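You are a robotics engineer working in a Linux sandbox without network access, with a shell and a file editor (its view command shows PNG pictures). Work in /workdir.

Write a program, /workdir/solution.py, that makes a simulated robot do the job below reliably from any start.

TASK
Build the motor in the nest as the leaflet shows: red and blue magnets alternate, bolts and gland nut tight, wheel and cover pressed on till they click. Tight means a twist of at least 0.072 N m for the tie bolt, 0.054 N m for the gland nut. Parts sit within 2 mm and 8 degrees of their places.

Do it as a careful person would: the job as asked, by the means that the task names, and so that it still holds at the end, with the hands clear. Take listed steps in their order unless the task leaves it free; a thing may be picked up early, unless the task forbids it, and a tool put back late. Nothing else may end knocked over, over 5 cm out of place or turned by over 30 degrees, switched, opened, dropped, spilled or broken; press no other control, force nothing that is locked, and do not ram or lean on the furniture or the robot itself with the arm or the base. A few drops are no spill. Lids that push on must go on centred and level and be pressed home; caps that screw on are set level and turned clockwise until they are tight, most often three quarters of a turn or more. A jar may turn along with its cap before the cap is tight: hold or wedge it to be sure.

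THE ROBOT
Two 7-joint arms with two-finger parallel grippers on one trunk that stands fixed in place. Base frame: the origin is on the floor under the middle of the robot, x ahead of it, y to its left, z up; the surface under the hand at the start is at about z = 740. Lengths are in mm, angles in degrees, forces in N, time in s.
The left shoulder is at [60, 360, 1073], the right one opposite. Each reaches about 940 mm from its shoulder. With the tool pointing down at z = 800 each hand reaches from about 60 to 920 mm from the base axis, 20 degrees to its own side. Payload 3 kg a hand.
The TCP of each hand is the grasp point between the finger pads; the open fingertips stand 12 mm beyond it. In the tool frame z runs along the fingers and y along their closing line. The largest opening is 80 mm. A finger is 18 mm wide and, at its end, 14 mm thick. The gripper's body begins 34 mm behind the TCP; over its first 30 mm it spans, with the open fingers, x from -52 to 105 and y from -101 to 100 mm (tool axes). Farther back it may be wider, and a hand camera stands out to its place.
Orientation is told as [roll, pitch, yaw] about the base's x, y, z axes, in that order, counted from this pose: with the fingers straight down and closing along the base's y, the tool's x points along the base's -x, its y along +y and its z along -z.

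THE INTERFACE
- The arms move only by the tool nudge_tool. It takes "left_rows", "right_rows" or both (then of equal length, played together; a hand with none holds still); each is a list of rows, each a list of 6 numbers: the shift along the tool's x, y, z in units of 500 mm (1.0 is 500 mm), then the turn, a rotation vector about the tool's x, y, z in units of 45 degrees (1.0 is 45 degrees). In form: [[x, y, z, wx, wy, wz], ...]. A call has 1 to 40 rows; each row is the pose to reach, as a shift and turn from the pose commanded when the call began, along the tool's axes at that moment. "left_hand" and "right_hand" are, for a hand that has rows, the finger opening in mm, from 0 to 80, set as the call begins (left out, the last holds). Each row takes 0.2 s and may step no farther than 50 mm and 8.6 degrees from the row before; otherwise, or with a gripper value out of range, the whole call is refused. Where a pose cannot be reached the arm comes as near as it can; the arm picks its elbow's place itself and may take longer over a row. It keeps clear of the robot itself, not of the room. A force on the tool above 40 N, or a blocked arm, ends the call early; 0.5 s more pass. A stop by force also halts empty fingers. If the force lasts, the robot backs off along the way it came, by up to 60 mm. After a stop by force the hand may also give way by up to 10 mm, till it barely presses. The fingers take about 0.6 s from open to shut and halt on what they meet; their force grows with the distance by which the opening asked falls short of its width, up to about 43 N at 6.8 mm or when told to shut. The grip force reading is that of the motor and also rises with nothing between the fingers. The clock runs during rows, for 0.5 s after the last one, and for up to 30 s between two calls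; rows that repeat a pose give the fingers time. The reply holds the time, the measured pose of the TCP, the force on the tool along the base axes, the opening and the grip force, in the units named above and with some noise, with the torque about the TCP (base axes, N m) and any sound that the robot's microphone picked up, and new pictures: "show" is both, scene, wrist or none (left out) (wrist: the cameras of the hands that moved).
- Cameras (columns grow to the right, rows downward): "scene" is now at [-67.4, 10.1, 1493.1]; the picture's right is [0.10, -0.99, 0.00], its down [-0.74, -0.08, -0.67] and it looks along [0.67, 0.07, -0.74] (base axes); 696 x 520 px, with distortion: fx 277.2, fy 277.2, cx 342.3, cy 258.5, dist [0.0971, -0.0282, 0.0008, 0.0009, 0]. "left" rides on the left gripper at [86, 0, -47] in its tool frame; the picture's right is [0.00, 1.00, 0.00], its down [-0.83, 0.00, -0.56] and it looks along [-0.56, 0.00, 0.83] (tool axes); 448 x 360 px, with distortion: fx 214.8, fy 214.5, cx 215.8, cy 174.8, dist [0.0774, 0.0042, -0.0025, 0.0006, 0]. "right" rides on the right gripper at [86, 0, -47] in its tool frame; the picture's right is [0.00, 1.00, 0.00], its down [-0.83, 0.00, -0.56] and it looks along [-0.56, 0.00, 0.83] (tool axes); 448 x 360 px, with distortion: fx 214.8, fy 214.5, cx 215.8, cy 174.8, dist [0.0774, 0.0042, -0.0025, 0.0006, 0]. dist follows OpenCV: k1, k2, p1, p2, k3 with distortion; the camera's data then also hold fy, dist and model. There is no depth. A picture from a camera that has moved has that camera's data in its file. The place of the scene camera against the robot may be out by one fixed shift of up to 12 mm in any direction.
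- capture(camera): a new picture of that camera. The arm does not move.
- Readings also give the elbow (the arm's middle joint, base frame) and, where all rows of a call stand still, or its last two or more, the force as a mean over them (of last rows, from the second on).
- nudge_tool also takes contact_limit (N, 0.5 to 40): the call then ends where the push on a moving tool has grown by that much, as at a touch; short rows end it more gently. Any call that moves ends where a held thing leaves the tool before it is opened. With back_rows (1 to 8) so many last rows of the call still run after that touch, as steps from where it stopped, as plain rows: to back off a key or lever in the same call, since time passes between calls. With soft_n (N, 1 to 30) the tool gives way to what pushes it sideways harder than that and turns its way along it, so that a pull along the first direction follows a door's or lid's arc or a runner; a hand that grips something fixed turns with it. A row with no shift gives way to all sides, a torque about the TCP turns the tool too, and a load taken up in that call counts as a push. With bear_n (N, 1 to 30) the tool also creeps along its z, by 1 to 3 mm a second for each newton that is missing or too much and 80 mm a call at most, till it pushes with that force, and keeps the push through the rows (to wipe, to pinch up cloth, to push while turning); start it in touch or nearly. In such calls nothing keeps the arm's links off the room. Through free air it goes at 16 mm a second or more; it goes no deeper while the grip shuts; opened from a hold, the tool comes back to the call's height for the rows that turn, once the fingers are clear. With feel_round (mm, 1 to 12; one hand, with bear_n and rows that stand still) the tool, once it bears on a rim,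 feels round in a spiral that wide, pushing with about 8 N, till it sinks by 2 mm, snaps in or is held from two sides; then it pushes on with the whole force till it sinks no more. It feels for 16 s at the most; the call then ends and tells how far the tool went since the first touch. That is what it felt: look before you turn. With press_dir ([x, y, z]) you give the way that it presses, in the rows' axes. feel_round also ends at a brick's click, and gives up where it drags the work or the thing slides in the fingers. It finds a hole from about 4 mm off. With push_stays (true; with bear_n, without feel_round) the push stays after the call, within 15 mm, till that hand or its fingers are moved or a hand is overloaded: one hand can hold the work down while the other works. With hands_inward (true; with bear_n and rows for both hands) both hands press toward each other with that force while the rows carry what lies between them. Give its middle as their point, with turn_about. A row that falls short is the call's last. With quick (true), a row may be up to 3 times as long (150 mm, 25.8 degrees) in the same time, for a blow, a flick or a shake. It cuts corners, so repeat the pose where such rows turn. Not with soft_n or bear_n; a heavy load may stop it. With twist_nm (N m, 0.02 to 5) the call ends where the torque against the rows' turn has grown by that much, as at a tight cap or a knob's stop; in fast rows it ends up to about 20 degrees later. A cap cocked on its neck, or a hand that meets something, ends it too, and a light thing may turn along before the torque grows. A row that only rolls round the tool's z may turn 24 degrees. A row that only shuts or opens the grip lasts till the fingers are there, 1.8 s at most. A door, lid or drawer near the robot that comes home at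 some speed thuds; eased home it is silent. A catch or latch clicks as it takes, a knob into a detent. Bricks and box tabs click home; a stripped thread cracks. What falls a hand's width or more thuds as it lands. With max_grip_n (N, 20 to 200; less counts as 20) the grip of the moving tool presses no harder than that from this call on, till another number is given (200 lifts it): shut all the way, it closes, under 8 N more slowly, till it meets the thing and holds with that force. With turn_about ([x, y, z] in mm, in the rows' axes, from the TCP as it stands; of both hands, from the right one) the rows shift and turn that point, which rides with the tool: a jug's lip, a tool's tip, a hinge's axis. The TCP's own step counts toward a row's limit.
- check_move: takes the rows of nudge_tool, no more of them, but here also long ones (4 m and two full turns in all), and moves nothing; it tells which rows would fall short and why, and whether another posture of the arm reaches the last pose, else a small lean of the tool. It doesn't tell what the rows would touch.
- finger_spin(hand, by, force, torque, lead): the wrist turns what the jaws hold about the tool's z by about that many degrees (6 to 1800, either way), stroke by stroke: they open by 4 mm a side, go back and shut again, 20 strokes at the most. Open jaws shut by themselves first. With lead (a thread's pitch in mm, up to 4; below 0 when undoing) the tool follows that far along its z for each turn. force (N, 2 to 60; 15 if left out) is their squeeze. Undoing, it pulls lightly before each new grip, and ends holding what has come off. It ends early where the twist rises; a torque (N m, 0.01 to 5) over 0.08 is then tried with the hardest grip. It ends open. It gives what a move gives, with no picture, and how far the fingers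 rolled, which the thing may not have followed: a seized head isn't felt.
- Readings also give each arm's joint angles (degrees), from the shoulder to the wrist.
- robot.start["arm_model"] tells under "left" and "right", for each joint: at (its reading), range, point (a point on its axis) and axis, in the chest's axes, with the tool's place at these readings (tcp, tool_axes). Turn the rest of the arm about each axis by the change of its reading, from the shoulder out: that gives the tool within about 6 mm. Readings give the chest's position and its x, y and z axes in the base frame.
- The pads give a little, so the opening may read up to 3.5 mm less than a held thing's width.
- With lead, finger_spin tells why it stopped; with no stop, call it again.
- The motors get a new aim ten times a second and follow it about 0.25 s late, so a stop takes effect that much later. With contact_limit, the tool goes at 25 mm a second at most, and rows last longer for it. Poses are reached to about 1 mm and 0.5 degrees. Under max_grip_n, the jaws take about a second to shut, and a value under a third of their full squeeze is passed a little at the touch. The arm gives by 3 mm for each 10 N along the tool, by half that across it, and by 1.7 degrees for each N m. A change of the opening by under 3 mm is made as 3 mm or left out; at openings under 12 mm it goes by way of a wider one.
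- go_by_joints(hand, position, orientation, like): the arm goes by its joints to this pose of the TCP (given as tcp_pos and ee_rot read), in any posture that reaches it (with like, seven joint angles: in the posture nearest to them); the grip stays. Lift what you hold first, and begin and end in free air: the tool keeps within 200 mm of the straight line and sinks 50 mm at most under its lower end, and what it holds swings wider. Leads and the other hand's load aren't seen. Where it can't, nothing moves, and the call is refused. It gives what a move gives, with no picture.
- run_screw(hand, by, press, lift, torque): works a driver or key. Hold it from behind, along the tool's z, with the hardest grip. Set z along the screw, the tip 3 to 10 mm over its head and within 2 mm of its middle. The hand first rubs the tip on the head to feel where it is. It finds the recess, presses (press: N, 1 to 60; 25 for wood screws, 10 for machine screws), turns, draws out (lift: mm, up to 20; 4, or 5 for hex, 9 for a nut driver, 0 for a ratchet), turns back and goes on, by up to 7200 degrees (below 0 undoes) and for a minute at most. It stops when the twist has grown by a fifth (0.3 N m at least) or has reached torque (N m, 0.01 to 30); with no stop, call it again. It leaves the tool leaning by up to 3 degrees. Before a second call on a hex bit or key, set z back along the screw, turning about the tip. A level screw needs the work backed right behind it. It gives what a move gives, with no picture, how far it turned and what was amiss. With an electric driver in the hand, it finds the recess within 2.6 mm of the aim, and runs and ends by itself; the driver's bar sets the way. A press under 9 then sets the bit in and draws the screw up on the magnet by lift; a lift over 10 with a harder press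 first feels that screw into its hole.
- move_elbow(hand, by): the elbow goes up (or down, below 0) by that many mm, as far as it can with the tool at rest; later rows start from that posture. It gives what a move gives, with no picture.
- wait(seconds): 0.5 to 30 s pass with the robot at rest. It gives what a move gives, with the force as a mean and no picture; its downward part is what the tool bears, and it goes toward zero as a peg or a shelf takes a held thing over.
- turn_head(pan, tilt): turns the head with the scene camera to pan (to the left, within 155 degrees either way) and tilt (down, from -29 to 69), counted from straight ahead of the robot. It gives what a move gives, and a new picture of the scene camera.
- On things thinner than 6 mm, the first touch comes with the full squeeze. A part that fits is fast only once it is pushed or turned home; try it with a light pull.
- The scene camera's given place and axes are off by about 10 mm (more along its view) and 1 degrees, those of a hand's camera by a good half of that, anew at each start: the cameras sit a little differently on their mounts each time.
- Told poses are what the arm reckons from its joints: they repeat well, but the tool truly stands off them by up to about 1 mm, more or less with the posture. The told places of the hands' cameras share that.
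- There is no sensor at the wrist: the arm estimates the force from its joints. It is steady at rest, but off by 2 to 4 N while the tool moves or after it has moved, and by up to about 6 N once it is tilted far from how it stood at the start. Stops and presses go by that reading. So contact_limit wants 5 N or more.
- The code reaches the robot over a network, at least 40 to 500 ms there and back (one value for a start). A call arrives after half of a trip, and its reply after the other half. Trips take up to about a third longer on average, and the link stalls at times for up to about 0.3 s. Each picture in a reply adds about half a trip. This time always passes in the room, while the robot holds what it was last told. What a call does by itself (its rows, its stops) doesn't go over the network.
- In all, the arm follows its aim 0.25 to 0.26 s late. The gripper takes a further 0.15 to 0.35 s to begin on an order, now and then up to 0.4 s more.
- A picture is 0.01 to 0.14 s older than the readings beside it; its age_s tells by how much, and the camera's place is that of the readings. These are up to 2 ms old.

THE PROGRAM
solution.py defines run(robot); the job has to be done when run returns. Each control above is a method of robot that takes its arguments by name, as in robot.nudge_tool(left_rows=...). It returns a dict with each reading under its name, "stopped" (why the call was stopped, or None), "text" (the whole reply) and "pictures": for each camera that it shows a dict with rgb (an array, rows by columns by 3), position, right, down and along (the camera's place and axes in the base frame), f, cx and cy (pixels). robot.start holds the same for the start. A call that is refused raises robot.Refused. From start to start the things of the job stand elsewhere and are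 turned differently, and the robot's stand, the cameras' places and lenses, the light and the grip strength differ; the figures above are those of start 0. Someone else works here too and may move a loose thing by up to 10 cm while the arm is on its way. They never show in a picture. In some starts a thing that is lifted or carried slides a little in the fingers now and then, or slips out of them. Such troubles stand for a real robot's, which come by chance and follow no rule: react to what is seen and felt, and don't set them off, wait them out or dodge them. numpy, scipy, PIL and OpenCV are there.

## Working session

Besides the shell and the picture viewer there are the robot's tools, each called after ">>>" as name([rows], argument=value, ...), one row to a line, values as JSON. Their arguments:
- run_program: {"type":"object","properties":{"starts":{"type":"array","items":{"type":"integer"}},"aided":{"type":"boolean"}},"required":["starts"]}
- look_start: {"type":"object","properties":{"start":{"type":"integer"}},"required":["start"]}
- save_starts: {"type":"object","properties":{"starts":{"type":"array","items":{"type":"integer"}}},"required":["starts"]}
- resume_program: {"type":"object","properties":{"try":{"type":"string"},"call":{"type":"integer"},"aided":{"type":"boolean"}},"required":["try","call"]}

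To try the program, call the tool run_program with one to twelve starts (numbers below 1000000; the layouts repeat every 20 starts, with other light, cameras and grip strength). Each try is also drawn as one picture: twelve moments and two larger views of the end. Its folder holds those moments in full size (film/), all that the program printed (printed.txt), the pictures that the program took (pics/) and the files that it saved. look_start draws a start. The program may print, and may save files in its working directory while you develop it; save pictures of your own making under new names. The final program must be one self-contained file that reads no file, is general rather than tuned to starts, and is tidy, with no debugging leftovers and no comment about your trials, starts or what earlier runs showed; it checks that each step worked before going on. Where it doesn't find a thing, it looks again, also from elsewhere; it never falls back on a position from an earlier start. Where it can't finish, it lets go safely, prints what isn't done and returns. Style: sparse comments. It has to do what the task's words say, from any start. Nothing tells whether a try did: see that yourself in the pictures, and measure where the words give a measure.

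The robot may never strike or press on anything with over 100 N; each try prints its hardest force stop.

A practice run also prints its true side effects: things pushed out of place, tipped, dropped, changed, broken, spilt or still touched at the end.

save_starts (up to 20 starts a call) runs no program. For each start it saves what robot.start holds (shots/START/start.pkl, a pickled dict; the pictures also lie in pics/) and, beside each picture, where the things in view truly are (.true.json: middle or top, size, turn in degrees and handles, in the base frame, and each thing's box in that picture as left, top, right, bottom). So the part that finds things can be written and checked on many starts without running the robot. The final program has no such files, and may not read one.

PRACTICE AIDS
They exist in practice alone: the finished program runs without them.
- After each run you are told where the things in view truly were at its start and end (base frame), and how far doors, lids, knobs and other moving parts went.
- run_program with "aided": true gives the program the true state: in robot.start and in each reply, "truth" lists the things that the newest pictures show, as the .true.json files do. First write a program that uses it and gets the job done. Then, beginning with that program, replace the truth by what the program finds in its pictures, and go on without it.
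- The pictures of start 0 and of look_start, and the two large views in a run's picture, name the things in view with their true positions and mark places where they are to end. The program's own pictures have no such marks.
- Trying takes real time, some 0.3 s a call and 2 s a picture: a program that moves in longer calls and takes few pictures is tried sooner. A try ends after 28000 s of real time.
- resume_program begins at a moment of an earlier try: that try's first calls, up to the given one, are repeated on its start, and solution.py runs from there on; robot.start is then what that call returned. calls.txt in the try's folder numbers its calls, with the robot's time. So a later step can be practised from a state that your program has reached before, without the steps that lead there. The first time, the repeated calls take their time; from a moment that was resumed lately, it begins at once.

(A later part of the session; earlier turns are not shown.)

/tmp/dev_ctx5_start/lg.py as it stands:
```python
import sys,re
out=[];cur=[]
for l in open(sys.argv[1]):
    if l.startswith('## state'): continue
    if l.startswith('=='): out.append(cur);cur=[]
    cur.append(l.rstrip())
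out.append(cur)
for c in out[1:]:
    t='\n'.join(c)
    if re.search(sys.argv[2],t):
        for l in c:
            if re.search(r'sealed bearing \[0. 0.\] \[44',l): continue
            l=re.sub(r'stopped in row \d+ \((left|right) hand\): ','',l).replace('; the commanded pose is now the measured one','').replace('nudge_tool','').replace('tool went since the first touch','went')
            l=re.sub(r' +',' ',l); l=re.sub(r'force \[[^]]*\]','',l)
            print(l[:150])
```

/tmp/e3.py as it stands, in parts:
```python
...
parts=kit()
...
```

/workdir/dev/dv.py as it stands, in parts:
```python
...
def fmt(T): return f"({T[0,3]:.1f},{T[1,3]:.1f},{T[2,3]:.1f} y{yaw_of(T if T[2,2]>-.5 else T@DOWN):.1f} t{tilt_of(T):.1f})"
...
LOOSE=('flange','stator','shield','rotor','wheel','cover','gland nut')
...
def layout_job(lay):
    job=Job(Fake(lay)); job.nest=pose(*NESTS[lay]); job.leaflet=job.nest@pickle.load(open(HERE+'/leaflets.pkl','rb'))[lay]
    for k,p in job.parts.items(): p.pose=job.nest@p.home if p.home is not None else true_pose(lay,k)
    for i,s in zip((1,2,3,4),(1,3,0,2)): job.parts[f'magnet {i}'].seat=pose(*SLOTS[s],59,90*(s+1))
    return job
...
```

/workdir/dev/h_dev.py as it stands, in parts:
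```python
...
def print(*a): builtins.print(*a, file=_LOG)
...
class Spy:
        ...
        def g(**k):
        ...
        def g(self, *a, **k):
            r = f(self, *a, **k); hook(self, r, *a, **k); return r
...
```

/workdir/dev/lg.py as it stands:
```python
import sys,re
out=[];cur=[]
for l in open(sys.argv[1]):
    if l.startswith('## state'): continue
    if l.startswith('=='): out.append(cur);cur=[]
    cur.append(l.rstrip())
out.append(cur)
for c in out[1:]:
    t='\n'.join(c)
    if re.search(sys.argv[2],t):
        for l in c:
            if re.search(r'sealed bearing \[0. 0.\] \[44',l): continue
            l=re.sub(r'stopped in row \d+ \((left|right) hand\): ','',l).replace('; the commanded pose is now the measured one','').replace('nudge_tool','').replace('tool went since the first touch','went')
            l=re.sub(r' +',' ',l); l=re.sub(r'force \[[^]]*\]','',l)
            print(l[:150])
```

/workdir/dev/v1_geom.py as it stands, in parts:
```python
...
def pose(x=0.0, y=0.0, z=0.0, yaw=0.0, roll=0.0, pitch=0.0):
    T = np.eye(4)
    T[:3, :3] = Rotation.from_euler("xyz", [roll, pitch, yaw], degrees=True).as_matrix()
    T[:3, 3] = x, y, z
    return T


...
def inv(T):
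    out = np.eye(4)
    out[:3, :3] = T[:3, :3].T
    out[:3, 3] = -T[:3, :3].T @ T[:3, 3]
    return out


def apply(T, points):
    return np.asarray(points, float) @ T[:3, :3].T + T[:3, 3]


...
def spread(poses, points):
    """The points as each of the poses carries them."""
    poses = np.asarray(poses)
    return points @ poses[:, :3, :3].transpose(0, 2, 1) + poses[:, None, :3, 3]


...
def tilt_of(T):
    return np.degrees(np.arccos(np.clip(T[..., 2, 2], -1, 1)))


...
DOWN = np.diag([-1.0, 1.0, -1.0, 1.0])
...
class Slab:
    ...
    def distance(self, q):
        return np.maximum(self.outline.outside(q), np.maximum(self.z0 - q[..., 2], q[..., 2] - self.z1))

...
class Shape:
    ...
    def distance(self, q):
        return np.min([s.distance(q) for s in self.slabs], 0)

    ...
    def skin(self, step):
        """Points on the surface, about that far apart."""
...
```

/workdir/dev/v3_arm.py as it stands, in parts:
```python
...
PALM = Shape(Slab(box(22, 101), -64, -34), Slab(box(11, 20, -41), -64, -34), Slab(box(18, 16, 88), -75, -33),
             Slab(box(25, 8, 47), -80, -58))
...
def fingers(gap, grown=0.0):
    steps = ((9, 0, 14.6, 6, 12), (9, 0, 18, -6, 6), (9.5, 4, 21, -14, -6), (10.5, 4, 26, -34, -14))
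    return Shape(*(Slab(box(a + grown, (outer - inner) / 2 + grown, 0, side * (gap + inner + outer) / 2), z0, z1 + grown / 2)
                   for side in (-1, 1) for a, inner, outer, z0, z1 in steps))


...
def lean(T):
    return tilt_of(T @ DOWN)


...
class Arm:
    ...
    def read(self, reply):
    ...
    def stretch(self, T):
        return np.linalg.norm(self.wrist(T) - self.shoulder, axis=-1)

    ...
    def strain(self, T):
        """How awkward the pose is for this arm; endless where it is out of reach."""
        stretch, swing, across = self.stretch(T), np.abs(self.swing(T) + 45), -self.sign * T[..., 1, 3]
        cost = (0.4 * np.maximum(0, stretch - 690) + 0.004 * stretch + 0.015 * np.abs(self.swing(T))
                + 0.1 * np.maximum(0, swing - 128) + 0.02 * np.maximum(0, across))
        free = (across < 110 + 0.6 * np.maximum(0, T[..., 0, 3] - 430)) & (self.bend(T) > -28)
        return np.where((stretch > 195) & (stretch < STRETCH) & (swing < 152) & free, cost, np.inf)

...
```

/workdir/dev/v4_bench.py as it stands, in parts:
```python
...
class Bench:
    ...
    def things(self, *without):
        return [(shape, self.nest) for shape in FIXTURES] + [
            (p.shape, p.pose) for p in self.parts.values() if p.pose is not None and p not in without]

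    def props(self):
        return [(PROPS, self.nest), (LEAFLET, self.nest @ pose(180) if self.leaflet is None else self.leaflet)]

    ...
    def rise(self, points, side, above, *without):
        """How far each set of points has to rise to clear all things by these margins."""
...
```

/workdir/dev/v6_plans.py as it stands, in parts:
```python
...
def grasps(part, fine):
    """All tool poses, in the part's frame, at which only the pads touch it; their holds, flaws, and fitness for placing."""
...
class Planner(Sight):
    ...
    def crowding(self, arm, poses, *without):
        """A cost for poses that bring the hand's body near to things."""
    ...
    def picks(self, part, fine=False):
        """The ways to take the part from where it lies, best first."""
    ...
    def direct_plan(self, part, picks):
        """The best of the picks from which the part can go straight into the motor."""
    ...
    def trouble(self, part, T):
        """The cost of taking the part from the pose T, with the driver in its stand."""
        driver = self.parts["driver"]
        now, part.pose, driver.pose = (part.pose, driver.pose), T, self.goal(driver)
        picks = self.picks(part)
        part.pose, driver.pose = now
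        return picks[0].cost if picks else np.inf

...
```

```bash
cd /workdir/dev; python3 lg.py ../runs/036_start322/log.txt 'flange' | head -120; cat h_dev.py; cat dv.py; cat x1.py x2.py; cat mk.py
```

```text
== g t=0
calibrated left [ 6.96 -2.55 -7.84 0.37 0.42 -0.09] bias [ 0.11 -0. -0. ] (719.9,-50.2,740.0 y0.0 t0.0)
calibrated right [ 1.7 8.63 -6.08 0.56 -0.26 0.08] bias [ 0.63 -0.65 1.46] (719.9,-50.2,740.0 y0.0 t0.0)
 found flange (139.5,13.8,0.2 y23.0 t0.1) [array([140., 14., 7.])]
 found rotor (35.8,468.0,0.3 y34.1 t0.1) [array([ 35., 468., 57.])]
 found stator (-106.0,445.9,0.1 y109.3 t0.4) [array([-106., 443., 26.])]
 found shield (-276.5,135.1,0.2 y69.2 t0.1) [array([-277., 135., 12.])]
 found wheel (23.6,-427.6,0.1 y-0.0 t0.0) [array([ 24., -428., 5.])]
 found cover (-195.1,-170.5,0.1 y-0.0 t0.1) [array([-195., -171., 16.])]
 found gland nut (-1.4,-86.8,-0.0 y-0.0 t0.1) [array([ -1., -87., 8.])]
== fit flange t=215
 STROKE flange (139.5,13.8,0.2 y23.0 t0.1) (18, array([-0., -1., 0.])) 77
 confirm v62 True 0.84 [ 0.81 -0.02 0.11 0.09 -0.49 0.06] (99.7,-306.8,5.2 y0.1 t0.5)
 confirm v63 True 0.76 [ 0.13 -0.45 0.11 -0.01 -0.02 0.3 ] (99.9,-307.3,5.3 y0.4 t0.5)
 confirm v63 True 0.78 [-0.01 -0.33 0.36 0.01 -0.02 0.56] (99.8,-307.1,5.5 y0.6 t0.5)
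 gripped right (-0.1,0.0,198.4 y0.0 t179.7) lean 1 cost 3 gap 41.9 j [ 8. 46. -12. 68. 10. 65. -5.]
 in hand v67 0.7 0 [ 0.03 -0.27 0.43 0.1 -0.16 0.37] load (182.8,10.3,43.3 y0.8 t16.6) TRUE[143, -6, 190] z118..262 y-89 t17
 confirm v67 True 0.81 [ 0.2 0.02 0.03 0. 0.06 -0.05] (139.7,13.8,0.2 y23.0 t0.2) TRUE[140, 14, 7] z0..13 y23 t0
 STROKE flange (139.7,13.8,0.2 y23.0 t0.2) (19, array([-0., -1., 0.])) 77
 in hand v72 0.68 0 [ 0.03 -0.25 0.39 0.06 -0.16 0.36] load (183.4,-7.3,43.9 y-0.3 t16.0)
 confirm v72 True 0.8 [-0.39 -0.5 -0.02 0.02 -0. -1.2 ] (142.3,-4.4,0.2 y15.4 t0.2) TRUE[142, -5, 7] z0..13 y15 t0
 STROKE flange (142.3,-4.4,0.2 y15.4 t0.2) (18, array([1., 0., 0.])) 83
 in hand v77 0.71 0 [-0.02 -0.27 0.44 0.08 -0.16 0.28] load (201.7,-8.2,45.3 y-0.2 t18.1) TRUE[158, -26, 191] z119..263 y-90 t18
 confirm v77 True 0.81 [-0.28 -0.66 -0.01 0.04 -0.06 3.09] (160.2,-3.1,0.2 y12.1 t0.1) TRUE[160, -3, 7] z0..13 y12 t0
 STROKE flange (160.2,-3.1,0.2 y12.1 t0.1) (21, array([-0.95, -0.31, 0. ])) 93
 in hand v82 0.7 0 [ 0.01 -0.29 0.58 0.05 -0.34 0.27] load (186.3,-12.1,44.0 y-0.2 t16.0)
 confirm v82 True 0.79 [-0.46 -0.22 -0. 0.06 0.03 2.08] (139.9,-9.0,0.2 y14.2 t0.2) TRUE[140, -9, 7] z0..13 y14 t0
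 STROKE flange (139.9,-9.0,0.2 y14.2 t0.2) (17, array([1., 0., 0.])) 93
 in hand v87 0.72 0 [-0.01 -0.29 0.63 0.05 -0.35 0.24] load (200.3,-13.4,44.7 y-0.3 t17.7) TRUE[158, -30, 191] z119..263 y-90 t18
 confirm v87 True 0.78 [-0.35 -0.65 0. -0.03 0. 0.89] (159.0,-7.7,0.2 y8.7 t0.2) TRUE[159, -8, 7] z0..13 y9 t0
 STROKE flange (159.0,-7.7,0.2 y8.7 t0.2) (20, array([-1., 0., 0.])) 97
 in hand v92 0.69 0 [-0.02 -0.32 0.65 -0. -0.35 0.13] load (183.9,-11.2,43.6 y-0.1 t15.6)
 confirm v92 True 0.8 [ 0.37 0.02 0.02 -0. 0.11 1.6 ] (136.8,-7.7,0.2 y3.8 t0.3) TRUE[137, -8, 7] z0..13 y4 t0
 STROKE flange (136.8,-7.7,0.2 y3.8 t0.3) (17, array([1., 0., 0.])) 100
 in hand v97 0.71 0 [-0.03 -0.32 0.66 0.03 -0.37 0.05] load (198.2,-10.6,44.4 y-0.1 t17.7) TRUE[156, -28, 190] z118..263 y-89 t18
 confirm v97 True 0.79 [-0.52 -0.46 -0. -0.1 -0.17 -2.04] (156.8,-8.2,0.2 y1.8 t0.1) TRUE[157, -8, 7] z0..13 y2 t0
 STROKE flange (156.8,-8.2,0.2 y1.8 t0.1) (20, array([-1., 0., 0.])) 104
 in hand v102 0.69 0 [-0.04 -0.33 0.72 0.01 -0.31 0.08] load (180.5,-11.2,42.9 y0.1 t15.0)
 confirm v102 True 0.79 [ 0.35 0.16 0.03 0.08 0.19 -0.88] (135.2,-8.0,0.2 y0.9 t0.3) TRUE[135, -8, 7] z0..13 y1 t0
 STROKE flange (135.2,-8.0,0.2 y0.9 t0.3) (17, array([ 0.81, -0.59, 0. ])) 105
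 in hand v107 0.7 0 [-0.07 -0.31 0.76 0.01 -0.38 0.04] load (194.4,-22.3,44.6 y0.2 t16.9)
 confirm v107 True 0.79 [ 0.26 -0.2 0.04 0.13 0.08 1.65] (146.8,-12.3,0.3 y-16.6 t0.4) TRUE[147, -12, 7] z0..13 y-17 t0
 STROKE flange (146.8,-12.3,0.3 y-16.6 t0.4) (18, array([1., 0., 0.])) 107
 in hand v112 0.71 0 [-0.04 -0.33 0.89 0.05 -0.38 0.06] load (206.4,-16.3,46.0 y0.1 t18.8) TRUE[161, -33, 191] z119..263 y-89 t19
 confirm v112 True 0.78 [ 0.27 0. 0.03 0.01 -0.07 0.59] (164.8,-13.3,0.3 y-9.6 t0.3) TRUE[165, -14, 7] z0..13 y-10 t0
 STROKE flange (164.8,-13.3,0.3 y-9.6 t0.3) (21, array([-0.95, 0.31, 0. ])) 109
 in hand v117 0.69 0 [-0.06 -0.31 0.89 0.06 -0.38 0.12] load (191.8,-10.0,44.7 y-0.1 t17.2) TRUE[151, -27, 191] z119..263 y-89 t17
 confirm v117 True 0.81 [-0.26 0.27 0.04 0.04 0.13 1.01] (145.0,-7.4,0.4 y-15.0 t0.5) TRUE[145, -7, 7] z0..13 y-15 t0
 STROKE flange (145.0,-7.4,0.4 y-15.0 t0.5) (18, array([1., 0., 0.])) 110
 in hand v122 0.71 0 [-0.07 -0.31 0.94 0.06 -0.38 0.15] load (204.9,-10.9,46.4 y-0.1 t18.6) TRUE[160, -28, 191] z119..263 y-89 t19
 confirm v122 True 0.79 [-0.21 -0.13 0. -0.02 -0.04 1.66] (164.0,-8.5,0.4 y-7.0 t0.4) TRUE[164, -8, 7] z0..13 y-7 t0
 STROKE flange (164.0,-8.5,0.4 y-7.0 t0.4) (21, array([-1., 0., 0.])) 111
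 in hand v127 0.7 0 [-0.11 -0.31 0.95 0.07 -0.43 0.05] load (189.1,-12.5,43.8 y-0.1 t16.0)
 confirm v127 True 0.81 [ 0.15 -0.46 -0.01 -0.01 0.09 0.75] (144.4,-6.9,0.4 y-6.2 t0.5) TRUE[144, -7, 7] z0..13 y-6 t0
 STROKE flange (144.4,-6.9,0.4 y-6.2 t0.5) (18, array([1., 0., 0.])) 111
 in hand v132 0.71 0 [-0.12 -0.29 0.95 0.08 -0.52 0.01] load (203.2,-10.1,45.3 y-0.0 t18.7) TRUE[159, -28, 190] z118..262 y-89 t19
 confirm v132 True 0.79 [ 0.15 -0.52 0.01 -0.04 -0.11 -3.03] (163.3,-7.5,0.4 y-2.8 t0.4) TRUE[163, -7, 7] z0..13 y-3 t0
 STROKE flange (163.3,-7.5,0.4 y-2.8 t0.4) (21, array([-1., 0., 0.])) 111
 in hand v137 0.68 0 [-0.1 -0.26 0.96 0.08 -0.47 -0.09] load (188.4,-10.7,44.0 y-0.1 t16.4)
 confirm v137 True 0.8 [ 0.08 -0.03 0.01 -0.11 -0.02 -1.32] (141.7,-6.5,0.4 y-4.2 t0.3) TRUE[142, -6, 7] z0..13 y-4 t0
 STROKE flange (141.7,-6.5,0.4 y-4.2 t0.3) (18, array([1., 0., 0.])) 111
 in hand v142 0.57 0 [-0.02 -0.23 -0.3 0.11 -0.3 -0.17] load (200.9,-9.8,45.2 y-0.1 t18.1) TRUE[158, -27, 190] z118..263 y-89 t18
 confirm v142 True 0.79 [-0.09 -0.07 0.03 0.08 -0.04 2.46] (161.6,-6.6,0.4 y-1.7 t0.3) TRUE[162, -7, 7] z0..13 y-2 t0
 STROKE flange (161.6,-6.6,0.4 y-1.7 t0.3) (21, array([-1., 0., 0.])) 114
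 in hand v147 0.55 0 [-0.06 -0.22 0.21 0.11 -0.41 -0.17] load (187.3,-9.6,44.0 y-0.1 t16.4) TRUE[149, -25, 191] z119..262 y-89 t16
 confirm v147 True 0.81 [-0.01 0.24 0. -0. -0.03 -0.4 ] (140.7,-5.3,0.4 y-2.1 t0.3) TRUE[140, -5, 7] z0..13 y-2 t0
 STROKE flange (140.7,-5.3,0.4 y-2.1 t0.3) (18, array([1., 0., 0.])) 114
 in hand v152 0.58 0 [-0.09 -0.24 -0.2 0.12 -0.31 -0.13] load (200.8,-9.1,45.6 y-0.2 t18.2) TRUE[158, -26, 191] z118..263 y-89 t18
 confirm v152 True 0.81 [-0.49 -0.18 0. -0.02 -0.03 -2.78] (160.1,-4.5,0.4 y1.5 t0.2) TRUE[160, -5, 7] z0..13 y1 t0
 STROKE flange (160.1,-4.5,0.4 y1.5 t0.2) (21, array([-0.95, -0.31, 0. ])) 115
 in hand v157 0.63 0 [-0.17 -0.18 0.9 0.15 -0.52 -0.23] load (186.1,-12.8,44.0 y-0.2 t15.6)
 confirm v157 True 0.79 [ 0.37 -0.06 -0.01 0.01 0.05 -0.58] (141.1,-9.2,0.4 y7.3 t0.3) TRUE[141, -9, 7] z0..13 y7 t0
 STROKE flange (141.1,-9.2,0.4 y7.3 t0.3) (17, array([1., 0., 0.])) 115
 in hand v162 0.56 0 [-0.06 -0.23 -0.12 0.09 -0.38 -0.07] load (201.7,-14.1,45.4 y-0.1 t18.2) TRUE[159, -30, 190] z118..262 y-89 t18
 confirm v162 True 0.78 [ 0.09 0. 0.01 -0.09 -0.13 -1.05] (161.1,-8.2,0.4 y6.3 t0.2) TRUE[161, -8, 7] z0..13 y6 t0
 STROKE flange (161.1,-8.2,0.4 y6.3 t0.2) (20, array([-1., 0., 0.])) 115
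 in hand v167 0.57 0 [-0.06 -0.21 -0.28 0.09 -0.3 -0.2 ] load (187.3,-10.3,44.5 y-0.1 t16.6)
 confirm v167 True 0.81 [ 0.28 -0.26 -0.01 -0.04 0.08 2.79] (141.2,-8.5,0.4 y2.7 t0.2) TRUE[141, -8, 7] z0..13 y3 t0
 STROKE flange (141.2,-8.5,0.4 y2.7 t0.2) (18, array([1., 0., 0.])) 115
 in hand v172 0.52 0 [-0.08 -0.22 -0.02 0.11 -0.38 -0.08] load (201.1,-12.2,44.8 y-0.1 t18.1) TRUE[158, -29, 190] z118..262 y-89 t18
 confirm v172 True 0.79 [ 0.16 0.27 -0. 0.06 -0.04 -1.08] (161.6,-8.2,0.4 y1.6 t0.2) TRUE[161, -8, 7] z0..13 y2 t0
 STROKE flange (161.6,-8.2,0.4 y1.6 t0.2) (21, array([-1., 0., 0.])) 115
 in hand v177 0.56 0 [-0.08 -0.21 0. 0.1 -0.35 -0.07] load (187.2,-10.7,44.4 y0.4 t16.3)
 confirm v177 True 0.8 [-0.11 0.38 0.03 0.11 0.14 -0.91] (141.5,-7.8,0.4 y0.7 t0.3) TRUE[142, -8, 7] z0..13 y1 t0
 STROKE flange (141.5,-7.8,0.4 y0.7 t0.3) (18, array([1., 0., 0.])) 115
 in hand v182 0.56 0 [-0.06 -0.19 -0. 0.09 -0.48 -0.15] load (202.1,-11.3,45.8 y-0.0 t18.3) TRUE[159, -28, 191] z118..263 y-89 t18
 confirm v182 True 0.79 [ 0.24 0.25 0.04 -0.09 -0.1 0.33] (162.1,-7.6,0.5 y1.0 t0.2) TRUE[162, -8, 7] z0..13 y1 t0
 STROKE flange (162.1,-7.6,0.5 y1.0 t0.2) (21, array([-1., 0., 0.])) 116
 in hand v187 0.56 0 [-0.07 -0.23 0.04 0.05 -0.39 -0.08] load (101.2,-305.6,79.4 y-0.0 t0.4)
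 [189 ] row 1 (right): touch
 [190 ] row 1 (right): touch
 lowered to 1.9 (100.5,-307.3,6.9 y-0.0 t0.4) 
 sunk [0.5 0. 1.9]
 confirm v193 True 0.78 [-1.74 -0.61 0.11 -0.62 0.51 0.19] (100.3,-307.8,5.1 y0.2 t0.8)
no hand can get at the flange
 STROKE flange (144.1,-7.6,0.5 y1.0 t0.2) None 88
no hand can get at the flange
 STROKE flange (144.1,-7.6,0.5 y1.0 t0.2) None 88
no hand can get at the flange
 STROKE flange (144.1,-7.6,0.5 y1.0 t0.2) None 88
no hand can get at the flange
 STROKE flange (144.1,-7.6,0.5 y1.0 t0.2) None 88
no hand can get at the flange


# ================= dev harness
import pickle, time, os, traceback, builtins, warnings
np.set_printoptions(precision=2, suppress=True, linewidth=190)
_LOG = open('log.txt', 'w', buffering=1)
def print(*a): builtins.print(*a, file=_LOG)
say = builtins.print
TRUE_NAME = {"flange": "flange", "rotor": "rotor", "stator": "stator", "shield": "shield", "wheel": "wheel", "cover": "cover", "gland nut": "nut", "hall board": "board", "balance ring": "ring", "washer": "washer"}
def tn(name): return TRUE_NAME.get(name) or [w for w in ('bearing', 'magnet', 'bolt', 'driver') if w in name][0]
class Spy:
    def __init__(s, robot, n0=0):
        s._r = robot; s.start = robot.start; s.n = n0; s.truth = {}; s.latest = []; s.note(robot.start); s.Refused = robot.Refused; s.t = robot.start.get('t', 0); s.hard = ''; s.limit = 1e9
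    def note(s, o):
        if o.get('truth'):
            s.latest = o['truth']
            for t in o['truth']: s.truth[t['name']] = t
    def __getattr__(s, name):
        f = getattr(s._r, name)
        def g(**k):
            if s.t > s.limit: raise RuntimeError('dev time limit')
            o = f(**k); s.n += 1; s.note(o); s.t = o.get('t', s.t)
            known = ("stops so far", 'left_', 'right_', 't:', 'chest', 'head', 'left joints', 'right joints', 'truth')
            extra = [l for l in o['text'].split('\n') if not l.startswith(known) and l != s.hard]
            for l in extra:
                if l.startswith('hardest press'): s.hard = l
            if extra and name not in ('capture', 'move_elbow'):
                t = ' | '.join(extra)
                for a, b in (("; the commanded pose now lies on the row's line, as far along as the tool got", ''), ('the force on the tool changed by as much as was asked', 'touch'), ('; the commanded pose is now the measured one', ''), ('stopped in row', 'row'), (' hand)', ')')): t = t.replace(a, b)
                print(f'   [{s.n} {name.replace("nudge_tool", "")}]', t[:300])
            return o
        return g
def fmt(T): return f"({T[0,3]:.1f},{T[1,3]:.1f},{T[2,3]:.1f} y{yaw_of(T if T[2,2]>-.5 else T@DOWN):.1f} t{tilt_of(T):.1f})"
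SKIP = ('robot', 'arms', 'parts')
def snapshot(job, tag):
    d = dict(parts={k: {a: getattr(p, a) for a in ('pose', 'fitted', 'seat', 'lost', 'colour', 'oriented', 'fast')} for k, p in job.parts.items()},
             job={k: v for k, v in job.__dict__.items() if k not in SKIP},
             arms=[{k: (v.name if k == 'part' and v else v.__dict__ if k == 'hold' and v else v) for k, v in a.__dict__.items() if k not in ('robot', 'reply')} for a in job.arms])
    pickle.dump(d, open(f'state_{job.robot.n}.pkl', 'wb')); print(f'## state {job.robot.n} t={job.robot.t:.0f} {tag}')
def restore(job, d):
    for k, v in d['parts'].items(): job.parts[k].__dict__.update(v)
    job.__dict__.update(d['job'])
    for a, s in zip(job.arms, d['arms']):
        a.__dict__.update(s)
        if a.part: a.part = job.parts[a.part]
        if isinstance(a.hold, dict): h = Hold(1, 1); h.__dict__.update(a.hold); a.hold = h
        a.reply = {}
def truths(job, name, near, within=60):
    return [t for t in job.robot.latest if t['name'].endswith(tn(name)) and np.linalg.norm(np.array(t['centre'][:2]) - near[:2]) < within]
def tt(job, name, near, within=45, rel=None):
    rel = job.nest[:3, 3] if rel is None else rel
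    ts = sorted(truths(job, name, near, within), key=lambda t: np.linalg.norm(np.array(t['centre']) - near))[:1]
    return ' '.join(f"TRUE{np.round(np.array(t['centre']) - rel).astype(int).tolist()} z{t['foot_top_z'][0]-740:.0f}..{t['foot_top_z'][1]-740:.0f} y{t['yaw']:.0f} t{t['tilt']}" for t in ts)
def after(cls, name):
    def deco(hook):
        f = getattr(cls, name)
        def g(self, *a, **k):
            r = f(self, *a, **k); hook(self, r, *a, **k); return r
        setattr(cls, name, g)
    return deco
JOB = [None]
@after(Arm, 'view')
def _(arm, v):
    job = JOB[0]
    pickle.dump(dict(f=v.f, c=v.c, dist=v.dist, told=v.told, camera=v.camera, tool=v.tool, gap=arm.gap, side=arm.side, truth=job.robot.latest, nest=job.nest, part=arm.part and arm.part.name, grasp=arm.grasp,
                     other=(job.other(arm).tool, job.other(arm).gap), png=cv2.imencode('.png', v.rgb)[1], poses={k: p.pose for k, p in job.parts.items()}), open(f'view_{job.robot.n:04d}.pkl', 'wb'))
    v.n = job.robot.n
_settle = settle
def settle(views, shape, T, *a, **k):
    fit = _settle(views, shape, T, *a, **k); LAST[:] = [fit]; return fit
LAST = []
import pickle,os,glob,time
from PIL import Image, ImageDraw
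HERE='/workdir/dev'
for f in sorted(f for f in os.listdir(HERE) if f[0]=='v' and f[1].isdigit() and f.endswith('.py')):
    exec(compile(open(os.path.join(HERE,f)).read(),f,'exec'))
np.set_printoptions(precision=2,suppress=True,linewidth=170)
def fmt(T): return f"({T[0,3]:.1f},{T[1,3]:.1f},{T[2,3]:.1f} y{yaw_of(T if T[2,2]>-.5 else T@DOWN):.1f} t{tilt_of(T):.1f})"
def rdir(run): return glob.glob(f'/workdir/runs/{run}*')[0]
def load(run,n):
    d=pickle.load(open(f'{rdir(run)}/view_{n:04d}.pkl','rb'))
    rgb=d['rgb'] if 'rgb' in d else cv2.imdecode(d['png'],1)
    t=d['told']
    v=View(dict(rgb=rgb,f=d['f'][0],fy=d['f'][1],cx=d['c'][0],cy=d['c'][1],dist=d['dist'],right=t[:3,0],down=t[:3,1],along=t[:3,2],position=t[:3,3]))
    v.camera=d['camera']; v.tool=d['tool']; v.blockers=[(fingers(round(d['gap']),1.0),v.tool)]; v.d=d; v.n=n
    return v
def numbers(run): return sorted(int(f[-8:-4]) for f in glob.glob(f'{rdir(run)}/view_*.pkl'))
class Fake:
    Refused=Exception
    def __init__(s,n=16): s.start=pickle.load(open(f'/workdir/shots/{n}/start.pkl','rb'))
def job_at(v,layout=16):
    job=Job(Fake(layout)); job.nest=v.d['nest']
    for k,T in v.d['poses'].items(): job.parts[k].pose=T
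    return job
def overlay(view,items,others=(),scale=4,half=None,lab='',gain=1.2,size=None,dots=True):
    pts=[visible_edges(view,sh,inv(view.camera)@T,others)[3] for sh,T in items]
    uv=np.vstack(pts+[view.project(apply(items[0][1],items[0][0].middle)[None])]); c=(uv.min(0)+uv.max(0))/2
    if half is None: half=int((uv.max(0)-uv.min(0)).max()/2+10)
    if size: scale=size/(2*half)
    u0,v0=np.round(c-half).astype(int)
    im=Image.fromarray(np.clip(view.image*gain,0,255).astype('uint8')).crop((u0,v0,u0+2*half,v0+2*half)).resize((int(2*half*scale),)*2,Image.BICUBIC)
    d=ImageDraw.Draw(im)
    for p,col in zip(pts if dots else [],[(255,0,255),(0,255,255),(255,255,0),(255,0,0)]*3):
        for u,v in (p-(u0,v0)+.5)*scale: d.rectangle([u-.5,v-.5,u+.5,v+.5],fill=col)
    im=im.rotate(180); ImageDraw.Draw(im).text((3,3),lab,fill=(255,255,0)); return im
def whole(v,lab='',gain=1.1,scale=1):
    im=Image.fromarray(np.clip(v.image*gain,0,255).astype('uint8')).rotate(180); im=im.resize((int(im.size[0]*scale),int(im.size[1]*scale))); ImageDraw.Draw(im).text((3,3),lab or str(getattr(v,'n','')),fill=(255,255,0)); return im
def grid(ims,cols,out='/tmp/a.png'):
    w=max(i.size[0] for i in ims);h=max(i.size[1] for i in ims); W=Image.new('RGB',(w*min(cols,len(ims)),h*((len(ims)+cols-1)//cols)))
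    for i,m in enumerate(ims): W.paste(m,((i%cols)*w,i//cols*h))
    W.save(out)
def dims(views,shape,T,others=(),window=2):
    A={}
    for v in views:
        Q=inv(v.camera)@T; P,N,ids,uv,n=visible_edges(v,shape,Q,others)
        r,w=nearest_edges(v,uv,n,window)
        a=((v.pixels(apply(Q,P+.01*N))-uv)*n).sum(1)/.01; b=((v.pixels(apply(Q,P+[0,0,.01]))-uv)*n).sum(1)/.01
        for i in set(ids):
            k=ids==i; A.setdefault(i,[]).append(np.c_[a[k],b[k],r[k],w[k],np.hypot(P[k,0],P[k,1]),P[k,2]])
    for i in sorted(A):
        M=np.vstack(A[i]); s=np.zeros(2)
        for _ in range(8):
            w=M[:,3]/(1+((M[:,2]-M[:,:2]@s)/.6)**2)**2; s=np.linalg.solve(M[:,:2].T@(M[:,:2]*w[:,None])+np.eye(2)*.5,M[:,:2].T@(w*M[:,2]))
        print(f'   curve {i} r~{M[:,4].mean():.1f} z~{M[:,5].mean():.1f} n={len(M)} dr={s[0]:+.2f} dz={s[1]:+.2f} w={M[:,3].mean():.2f} fit={w.mean():.2f}')
LOOSE=('flange','stator','shield','rotor','wheel','cover','gland nut')
LAY=pickle.load(open(HERE+'/layouts.pkl','rb')); NESTS=pickle.load(open(HERE+'/nests.pkl','rb'))
def true_pose(layout,name):
    x,y,z,a=LAY[layout][name.split()[-1]]; return pose(x,y,z,a+(90 if name=='stator' else 0))
def survey_runs(): return [os.path.basename(d) for d in sorted(glob.glob('/workdir/runs/02[45]_*'))]
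def survey_data(run):
    L=open(rdir(run)+'/log.txt').read().splitlines()
    close=[(np.array([float(x) for x in l[l.index('[')+1:l.index(']')].split()]),[int(x) for x in l[l.index(']')+1:].split()]) for l in L if l.startswith('close')]
    ns=numbers(run); return ns[8:14]+ns[22:28],close
def layout_job(lay):
    job=Job(Fake(lay)); job.nest=pose(*NESTS[lay]); job.leaflet=job.nest@pickle.load(open(HERE+'/leaflets.pkl','rb'))[lay]
    for k,p in job.parts.items(): p.pose=job.nest@p.home if p.home is not None else true_pose(lay,k)
    for i,s in zip((1,2,3,4),(1,3,0,2)): job.parts[f'magnet {i}'].seat=pose(*SLOTS[s],59,90*(s+1))
    return job
def state_job(run,n):
    d=pickle.load(open(f'{rdir(run)}/state_{n}.pkl','rb')); job=Job(Fake(int(run.split('start')[1])%20))
    for k, v in d['parts'].items(): job.parts[k].__dict__.update(v)
    job.__dict__.update(d['job'])
    for a, s in zip(job.arms, d['arms']):
        a.__dict__.update(s)
        if a.part: a.part = job.parts[a.part]
        if isinstance(a.hold, dict): a.hold = next(h for h in (a.part.holds if a.part else [Hold(1,1)]) if not a.part or h.__dict__==a.hold or h is a.part.holds[-1])
    return job
def setup(robot):
    robot=Spy(robot,N0); job=JOB[0]=Job(robot)
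    if STATE: restore(job,STATE)
    return job
def main(job, last=99):
    steps = job.steps()[getattr(job,'done',0):last]
    if STATE or job.persist(job.survey, tries=2):
        while steps and job.persist(*steps[0][:2]): steps.pop(0)
    if job.nest is not None: job.persist(job.withdraw, tries=3)
    say("not done: " + steps[0][1].name if steps else "the motor is built", f"t={job.robot.t:.0f}")
def run(robot):
  try: main(setup(robot))
  except Exception as e: traceback.print_exc(file=_LOG); say('ERR',repr(e))
import sys,os,glob,pickle,base64
src=''.join(open(f).read() for f in sorted(glob.glob('v[0-9]_*.py')))
if sys.argv[1]!='final':
    src+=open('h_dev.py').read()+open('h_log.py').read()
    if len(sys.argv)>3:
        d=glob.glob(f'../runs/{sys.argv[2]}*')[0]
        src+=f"\nimport base64\nN0={sys.argv[3]}\nSTATE=pickle.loads(base64.b64decode({base64.b64encode(open(f'{d}/state_{sys.argv[3]}.pkl','rb').read())!r}))\n"
    else: src+="\nN0=0\nSTATE=None\n"
    src+=open(sys.argv[1]).read()
open('../solution.py','w').write(src)
compile(src,'s','exec')
```

```bash
cd /workdir/dev; cat > /tmp/t1.py <<'E'
exec(open('/workdir/dev/dv.py').read())
job=layout_job(2); p=job.parts['flange']; print(fmt(job.nest), fmt(p.pose))
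for fine in (False,True):
    t=time.time(); P=job.picks(p,fine); print(fine,len(P),time.time()-t)
    for q in P[:5]: print('  ',q.arm.side,round(q.cost,1),q.placing,fmt(q.grasp),round(lean(q.pose@q.grasp)),q.arm.stretch(q.pose@q.grasp))
    d=job.direct_plan(p,P); print(d and d.cost)
base=p.pose
for yaw in (23,12,0,-12):
  print('yaw',yaw)
  for y in range(60,-61,-20):
    print(y,[ (lambda c: int(c) if c<999 else -1)(job.trouble(p,job.nest@pose(x,y,0,yaw))) for x in range(100,221,20)])
E
OMP_NUM_THREADS=1 python3 /tmp/t1.py; ls ../runs | grep -E "start(2|22|42|62|82|202|222|242|262|282|302)$"
```

```text
(720.0,-50.0,740.0 y0.0 t0.0) (860.0,-36.0,740.0 y23.0 t0.0)
False 0 0.05359673500061035
None
True 0 0.3990452289581299
None
yaw 23
60 [-1, -1, -1, -1, -1, -1, -1]
40 [-1, -1, -1, -1, -1, -1, -1]
20 [-1, -1, -1, -1, -1, -1, -1]
0 [-1, -1, -1, 57, -1, -1, -1]
-20 [-1, -1, -1, 58, -1, -1, -1]
-40 [-1, -1, -1, -1, -1, -1, -1]
-60 [-1, -1, -1, -1, -1, -1, -1]
yaw 12
60 [-1, -1, -1, -1, -1, -1, -1]
40 [-1, -1, -1, -1, -1, -1, -1]
20 [-1, -1, -1, -1, -1, -1, -1]
0 [-1, -1, -1, -1, -1, -1, -1]
-20 [-1, -1, -1, -1, -1, -1, -1]
-40 [-1, -1, -1, -1, -1, -1, -1]
-60 [-1, -1, -1, -1, -1, -1, -1]
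yaw 0
60 [-1, -1, -1, -1, -1, -1, -1]
40 [-1, -1, -1, -1, -1, -1, -1]
20 [-1, -1, -1, -1, -1, -1, -1]
0 [-1, -1, -1, -1, -1, -1, -1]
-20 [-1, -1, -1, -1, -1, -1, -1]
-40 [-1, -1, -1, -1, -1, -1, -1]
-60 [-1, -1, -1, -1, -1, -1, -1]
yaw -12
60 [-1, -1, -1, -1, -1, -1, -1]
40 [-1, -1, -1, -1, -1, -1, -1]
20 [-1, -1, -1, -1, -1, -1, -1]
0 [-1, -1, -1, -1, -1, -1, -1]
-20 [-1, -1, -1, -1, -1, -1, -1]
-40 [-1, -1, -1, -1, -1, -1, -1]
-60 [-1, -1, -1, -1, -1, -1, -1]
024_start202
026_start222
027_start222
028_start242
029_start262
```

```bash
cd /workdir/dev; for r in 027_start222 028_start242 029_start262; do echo $r; python3 lg.py ../runs/$r/log.txt '== fit flange' | head -24; done; cat > /tmp/t2.py <<'E'
exec(open('/workdir/dev/dv.py').read())
job=layout_job(2); p=job.parts['flange']; print(fmt(inv(job.nest)@job.leaflet))
G, holds, flaws, placing = grasps(p, True); hold=p.holds[0]
T=p.pose@G
k=(lean(T)<43)&(np.abs(T[:,2,1])<.45); T=T[k]
for arm in job.arms:
    s=arm.strain(T); ok=np.isfinite(s); print(arm.side,ok.sum())
    for t in T[ok]:
        tips=[job.rise(spread([t], fingers(round(gap)).skin(5)), 0.6, 0.6, p)[0] for gap in (60,66,73)]
        palm=job.rise(spread([t], PALM.skin(11)), 5, 2.8, p)[0]
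        print(fmt(inv(p.pose)@t),round(lean(t)),np.round(tips,1),round(palm,1),job.crowding(arm,t[None],p), round(float(arm.stretch(t))))
E
OMP_NUM_THREADS=1 python3 /tmp/t2.py
```

```text
027_start222
== fit flange t=241
 confirm v63 True 0.75 [-0.15 0.07 -0.34 -0.11 -0.2 -0.09] (139.4,13.7,-0.1 y22.9 t0.1) TRUE[140, 15, 7] z0..13 y23 t0
 confirm v64 True 0.82 [-0.39 0.23 -0.03 -0.05 -0.06 0.07] (139.0,12.9,-0.1 y22.9 t0.2) TRUE[140, 15, 7] z0..13 y23 t0
 confirm v64 True 0.76 [-0.04 0.46 0.81 -0.1 -0.21 0.02] (139.4,13.2,0.7 y22.9 t0.3) TRUE[140, 15, 7] z0..13 y23 t0
 gripped right (-8.8,0.0,15.6 y180.0 t154.7) lean 26 cost 46 gap 59.4 j [ 9. 80. 25. 48. -36. 32. -167.]
 ASIDE (-149.7,0.2,-0.9 y-0.1 t0.4)
 confirm v72 True 0.67 [ 0.41 0.65 0.1 0.06 -0.03 -0.08] (-149.4,0.9,0.1 y-0.2 t0.1) TRUE[-150, 1, 7] z0..13 y0 t0
 confirm v73 True 0.68 [-0.35 -0.3 -0.03 0.05 -0.03 0.02] (-148.8,0.6,0.1 y-0.1 t0.1) TRUE[-150, 1, 7] z0..13 y0 t0
 confirm v73 True 0.69 [ 0.01 -0.22 0.4 -0.08 0.01 -0.01] (-149.4,0.6,0.5 y-0.2 t0.0) TRUE[-150, 1, 7] z0..13 y0 t0
 gripped right (0.2,0.0,14.1 y0.0 t180.0) lean 0 cost 3 gap 59.4 j [ 40. 39. -8. 114. 12. 28. 23.]
 in hand v77 0.59 [-0.35 -0.04 0.3 -0.29 0.49 0.07] load (0.5,0.0,46.5 y-0.0 t0.5) TRUE[0, 1, 53] z46..60 y0 t0
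 lowered to -0.4 (-0.2,-0.1,38.2 y-0.1 t0.2) 
 inspect v83 True 0.61 [-0.24 -0.22 1.13 -0.29 -0.03 -0.16] | rival 0.61 (-0.2,-0.3,38.2 y-0.2 t0.3) TRUE[0, 0, 44] z37..51 y0 t0 | base None
028_start242
== fit flange t=226
 confirm v62 True 0.77 [ 0.1 0.44 -0.17 0.08 -0.16 -0.07] (139.4,14.0,-0.0 y23.0 t0.1) TRUE[140, 14, 7] z0..13 y23 t0
 confirm v63 True 0.82 [ 0.4 -0.35 0.07 -0.06 -0.05 -0.04] (138.8,13.7,0.0 y22.9 t0.2) TRUE[140, 14, 7] z0..13 y23 t0
 confirm v63 True 0.78 [-0.22 -0.29 0.65 0.06 -0.04 -0.04] (139.1,13.8,0.6 y22.9 t0.1) TRUE[140, 14, 7] z0..13 y23 t0
 gripped right (-8.8,0.0,16.5 y180.0 t155.1) lean 25 cost 47 gap 59.2 j [ 9. 80. 25. 47. -36. 33. -168.]
 ASIDE (-149.6,0.0,0.4 y0.2 t0.1)
 confirm v71 True 0.74 [-0.16 -0.03 -0.08 -0.02 0.1 0.25] (-149.3,0.1,-0.0 y0.2 t0.0) TRUE[-149, 0, 7] z0..13 y0 t0
 confirm v72 True 0.71 [-0.07 -0.19 -0.04 0.07 -0.11 0.08] (-149.4,-0.1,-0.1 y0.3 t0.1) TRUE[-149, 0, 7] z0..13 y0 t0
 confirm v72 True 0.71 [-0.04 -0.06 -0.02 -0.07 -0.27 -0.02] (-149.3,0.0,-0.1 y0.2 t0.3) TRUE[-149, 0, 7] z0..13 y0 t0
 gripped right (-0.6,-0.0,13.7 y0.0 t180.0) lean 0 cost 3 gap 59.5 j [ 40. 39. -8. 114. 11. 27. 24.]
 in hand v76 0.62 0.62 [ 0.04 -0.21 0.19 0.18 0.53 0.1 ] load (0.3,0.0,51.9 y0.1 t0.4) TRUE[0, 0, 59] z52..66 y0 t0
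 lowered to -0.6 (-0.2,0.2,38.4 y0.1 t0.3) 
 inspect v82 True 0.63 [-0.29 0.5 0.85 -0.24 -0.11 0.02] | rival 0.63 (-0.3,0.5,37.9 y0.0 t0.3) TRUE[0, 0, 44] z37..51 y0 t0 | base None
029_start262
== fit flange t=239
 confirm v63 True 0.8 [-0.11 -0.04 -0.12 0.12 -0.15 -0. ] (139.4,13.8,-0.0 y22.9 t0.1) TRUE[140, 15, 7] z0..13 y23 t0
 confirm v70 True 0.82 [ 0.01 0.22 -0.02 -0.14 -0.39 0.32] (139.4,-6.0,-0.0 y23.2 t0.3) TRUE[140, -5, 7] z0..13 y23 t0
 DRAGGED right 80 lean 41 [ -0. -20. 0.] (139.4,-6.0,-0.0 y23.2 t0.3) False
 confirm v71 True 0.8 [ 0.05 0.21 -0.08 0.08 0.15 -0.05] (139.4,-5.8,-0.1 y23.2 t0.2) TRUE[140, -5, 7] z0..13 y23 t0
 confirm v72 True 0.84 [ 0.58 -0.38 0.13 -0.1 0.22 -0.06] (139.0,-6.2,-0.0 y23.1 t0.1) TRUE[140, -5, 7] z0..13 y23 t0
 confirm v72 True 0.81 [-0.11 -0.25 0.67 -0.09 0.2 -0.02] (139.3,-6.1,0.5 y23.2 t0.1) TRUE[140, -5, 7] z0..13 y23 t0
 gripped right (1.6,-0.0,15.7 y180.0 t155.0) lean 25 cost 44 gap 59.3 j [ 9. 80. 24. 46. -32. 33. -171.]
 [77 ] row 1 (right): touch
 ASIDE (-149.2,-19.6,6.5 y-0.2 t0.4)
 confirm v79 True 0.81 [-0.28 0.05 0.15 0.15 0.03 -0.21] (-149.1,-19.8,0.2 y-0.3 t0.2) TRUE[-149, -19, 7] z0..13 y0 t0
 confirm v80 True 0.72 [-0.04 0.08 0.04 -0.13 -0.11 0. ] (-149.1,-19.7,0.2 y-0.3 t0.1) TRUE[-149, -19, 7] z0..13 y0 t0
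 confirm v80 True 0.72 [-0.02 0.06 0.05 -0.14 -0.14 -0.01] (-149.1,-19.7,0.2 y-0.3 t0.1) TRUE[-149, -19, 7] z0..13 y0 t0
 gripped right (-0.4,-0.0,14.1 y-0.0 t179.8) lean 0 cost 3 gap 59.3 j [ 41. 38. -10. 116. 14. 26. 20.]
 in hand v84 0.64 0 [-0.26 -0.13 -0.34 -0.16 0.45 0.12] load (0.4,0.2,52.1 y-0.3 t0.3) TRUE[0, 1, 59] z52..66 y0 t0
 lowered to -0.2 (-0.1,0.1,39.0 y0.1 t0.2) 
 inspect v90 True 0.72 [ 0.18 0.08 0.64 -0.49 0.13 0.07] | rival 0.72 (0.2,0.0,37.7 y0.1 t0.6) TRUE[0, 1, 44] z37..51 y0 t0 | base None
(228.0,4.0,0.0 y-8.0 t0.0)
left 0
right 28
(-0.7,0.0,15.6 y0.0 t140.0) 40 [0. 0. 0.] 75.1 [inf] 696
(-20.7,0.0,15.6 y0.0 t140.0) 40 [0. 0. 0.] 75.1 [inf] 677
(-10.7,0.0,15.6 y0.0 t140.0) 40 [0. 0. 0.] 75.1 [inf] 687
(9.3,0.0,15.6 y0.0 t140.0) 40 [0. 0. 0.] 67.0 [inf] 706
(0.1,0.0,15.6 y-0.0 t145.0) 35 [-0. -0. -0.] 66.0 [inf] 701
(-19.9,0.0,15.6 y-0.0 t145.0) 35 [-0. -0. -0.] 66.0 [inf] 682
(-9.9,0.0,15.6 y-0.0 t145.0) 35 [-0. -0. -0.] 66.0 [inf] 692
(10.1,0.0,15.6 y-0.0 t145.0) 35 [-0. -0. -0.] 61.0 [inf] 711
(0.8,0.0,15.6 y-0.0 t150.0) 30 [-0.1 -0.1 -0.1] 56.7 [inf] 708
(-19.2,0.0,15.6 y-0.0 t150.0) 30 [-0.1 -0.1 -0.1] 56.7 [inf] 689
(-9.2,0.0,15.6 y-0.0 t150.0) 30 [-0.1 -0.1 -0.1] 56.7 [inf] 699
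(-18.4,0.0,15.4 y0.0 t155.0) 25 [-0.2 -0.2 -0.2] 47.2 [inf] 698
(-8.4,0.0,15.4 y0.0 t155.0) 25 [-0.2 -0.2 -0.2] 47.2 [inf] 708
(-18.5,0.0,15.0 y-0.0 t160.0) 20 [-0.1 -0.1 -0.1] 38.0 [inf] 708
(-18.5,0.0,15.0 y180.0 t160.0) 20 [-0.1 -0.1 -0.1] 9.4 [inf] 708
(-8.4,0.0,15.4 y180.0 t155.0) 25 [-0.2 -0.2 -0.2] 5.2 [inf] 708
(-18.4,0.0,15.4 y180.0 t155.0) 25 [-0.2 -0.2 -0.2] 12.6 [inf] 698
(0.8,0.0,15.6 y180.0 t150.0) 30 [-0.1 -0.1 -0.1] 7.3 [inf] 708
(-9.2,0.0,15.6 y180.0 t150.0) 30 [-0.1 -0.1 -0.1] 6.1 [inf] 699
(-19.2,0.0,15.6 y180.0 t150.0) 30 [-0.1 -0.1 -0.1] 25.5 [inf] 689
(0.1,0.0,15.6 y180.0 t145.0) 35 [-0. -0. -0.] 9.7 [inf] 701
(10.1,0.0,15.6 y180.0 t145.0) 35 [-0. -0. -0.] 16.0 [inf] 711
(-9.9,0.0,15.6 y180.0 t145.0) 35 [-0. -0. -0.] 21.4 [inf] 692
(-19.9,0.0,15.6 y180.0 t145.0) 35 [-0. -0. -0.] 29.6 [inf] 682
(-0.7,0.0,15.6 y180.0 t140.0) 40 [0. 0. 0.] 12.2 [inf] 696
(9.3,0.0,15.6 y180.0 t140.0) 40 [0. 0. 0.] 19.3 [inf] 706
(-10.7,0.0,15.6 y180.0 t140.0) 40 [0. 0. 0.] 26.3 [inf] 687
(-20.7,0.0,15.6 y180.0 t140.0) 40 [0. 0. 0.] 41.7 [inf] 677
```

```bash
cd /workdir/dev; cat > /tmp/t3.py <<'E'
exec(open('/workdir/dev/dv.py').read())
for lay in range(20):
    job=layout_job(lay)
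    print(lay, np.round(job.nest[:2,3]).astype(int), ' '.join(f"{k[:5]}({int((inv(job.nest)@job.parts[k].pose)[0,3])},{int((inv(job.nest)@job.parts[k].pose)[1,3])})={min(99,job.trouble(job.parts[k],job.parts[k].pose)):.0f}" for k in LOOSE))
job=layout_job(2); p=job.parts['flange']
G, holds, flaws, placing = grasps(p, True)
T=p.pose@G
i=np.argmin([np.linalg.norm(g[:3,3]-(-8.4,0,15.4))+abs(tilt_of(g)-155)+(1+(g@DOWN)[0,0])*10 if abs(g[1,3])<.1 else 99 for g in G]); t=T[i]; print(fmt(G[i]))
pts=apply(t,PALM.skin(3))
for sh,P in job.things(p)+job.props():
    d=sh.distance(apply(inv(P),pts)); 
    if d.min()<20: print([k for k,v in globals().items() if v is sh], d.min(), apply(inv(job.nest),pts[d.argmin()]), PALM.skin(3)[d.argmin()])
E
OMP_NUM_THREADS=1 python3 /tmp/t3.py
```

```text
0 [620 150] flang(-24,98)=10 stato(111,486)=3 shiel(165,390)=3 rotor(-144,-72)=2 wheel(19,-394)=27 cover(-136,-226)=2 gland(25,-244)=35
1 [670 100] flang(-167,-161)=2 stato(-4,446)=3 shiel(-35,259)=2 rotor(-11,142)=2 wheel(59,-245)=99 cover(20,-89)=6 gland(207,-192)=99
2 [720 -50] flang(140,14)=99 stato(-106,443)=2 shiel(-277,135)=2 rotor(35,468)=2 wheel(24,-427)=37 cover(-195,-171)=2 gland(-1,-87)=12
3 [620   0] flang(125,54)=12 stato(150,483)=3 shiel(-127,400)=2 rotor(-55,24)=2 wheel(-87,-333)=2 cover(-19,-430)=2 gland(144,-216)=99
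4 [720 -50] flang(-206,140)=2 stato(-99,28)=2 shiel(185,343)=42 rotor(-138,363)=2 wheel(-143,-166)=2 cover(-60,136)=3 gland(-178,-249)=2
5 [670   0] flang(123,25)=39 stato(-32,310)=3 shiel(201,302)=23 rotor(22,395)=2 wheel(43,-464)=34 cover(-105,-422)=2 gland(25,-117)=9
6 [570  50] flang(162,369)=3 stato(-49,246)=2 shiel(-205,352)=1 rotor(244,317)=3 wheel(46,-310)=99 cover(-96,49)=5 gland(37,-85)=15
7 [570   0] flang(158,173)=10 stato(-123,-13)=2 shiel(148,383)=2 rotor(112,14)=3 wheel(26,-277)=99 cover(26,-172)=5 gland(-114,-273)=1
8 [670  50] flang(-99,-28)=10 stato(-187,324)=1 shiel(-37,191)=2 rotor(177,255)=7 wheel(-160,-218)=2 cover(-168,67)=2 gland(-23,83)=10
9 [620 100] flang(-188,296)=3 stato(-127,183)=2 shiel(-25,363)=2 rotor(-165,-15)=2 wheel(-106,-88)=3 cover(193,-308)=99 gland(-87,60)=15
10 [670 100] flang(-29,459)=3 stato(210,358)=20 shiel(182,462)=99 rotor(160,-24)=16 wheel(155,-236)=99 cover(-9,-458)=2 gland(-19,123)=5
11 [670 150] flang(-100,187)=2 stato(-149,-40)=2 shiel(-223,323)=2 rotor(149,192)=3 wheel(163,-74)=99 cover(-97,66)=3 gland(151,9)=16
12 [620 100] flang(-14,218)=11 stato(-131,-20)=2 shiel(-126,412)=2 rotor(-98,172)=2 wheel(7,-378)=14 cover(-139,76)=5 gland(98,21)=10
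13 [620 100] flang(-98,156)=3 stato(177,351)=3 shiel(-38,268)=2 rotor(-143,59)=2 wheel(36,-252)=34 cover(-177,-160)=2 gland(6,95)=9
14 [620   0] flang(-112,1)=5 stato(158,342)=3 shiel(-210,-9)=2 rotor(-188,333)=1 wheel(-117,-91)=2 cover(-6,121)=5 gland(145,-39)=8
15 [620   0] flang(20,-159)=11 stato(155,341)=3 shiel(7,240)=2 rotor(3,463)=2 wheel(-242,-287)=1 cover(186,-199)=99 gland(163,-8)=17
16 [570 -50] flang(-158,118)=2 stato(-140,-84)=1 shiel(-62,341)=2 rotor(155,162)=3 wheel(40,-347)=99 cover(-119,-408)=1 gland(-247,-227)=1
17 [620 150] flang(-21,325)=2 stato(-42,151)=2 shiel(-101,29)=26 rotor(145,104)=3 wheel(-114,-242)=2 cover(-223,-19)=1 gland(145,28)=10
18 [570 100] flang(-3,483)=2 stato(-98,-31)=2 shiel(178,404)=3 rotor(96,93)=2 wheel(-101,-300)=2 cover(-179,-122)=2 gland(-122,-364)=1
19 [620   0] flang(228,358)=12 stato(-176,-18)=2 shiel(147,180)=3 rotor(106,14)=3 wheel(-153,-399)=1 cover(-85,104)=2 gland(-210,-115)=1
(-8.4,0.0,15.4 y180.0 t155.0)
['NEST', 'sh'] 13.632223300148596 [56.13  0.13 51.48] [-52. -20. -64.]
['BOLT_RACK', 'sh'] 3.8870291107287613 [122.89 -69.85  49.32] [-22.    70.5  -47.64]
['ROTOR_STAND', 'sh'] 1.629030287177443 [78.28 97.53 45.63] [  -1.5 -101.   -34. ]
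['BOLT', 'sh'] 13.418935621512665 [121.21 -83.6   64.15] [-22.   82.5 -64. ]
```

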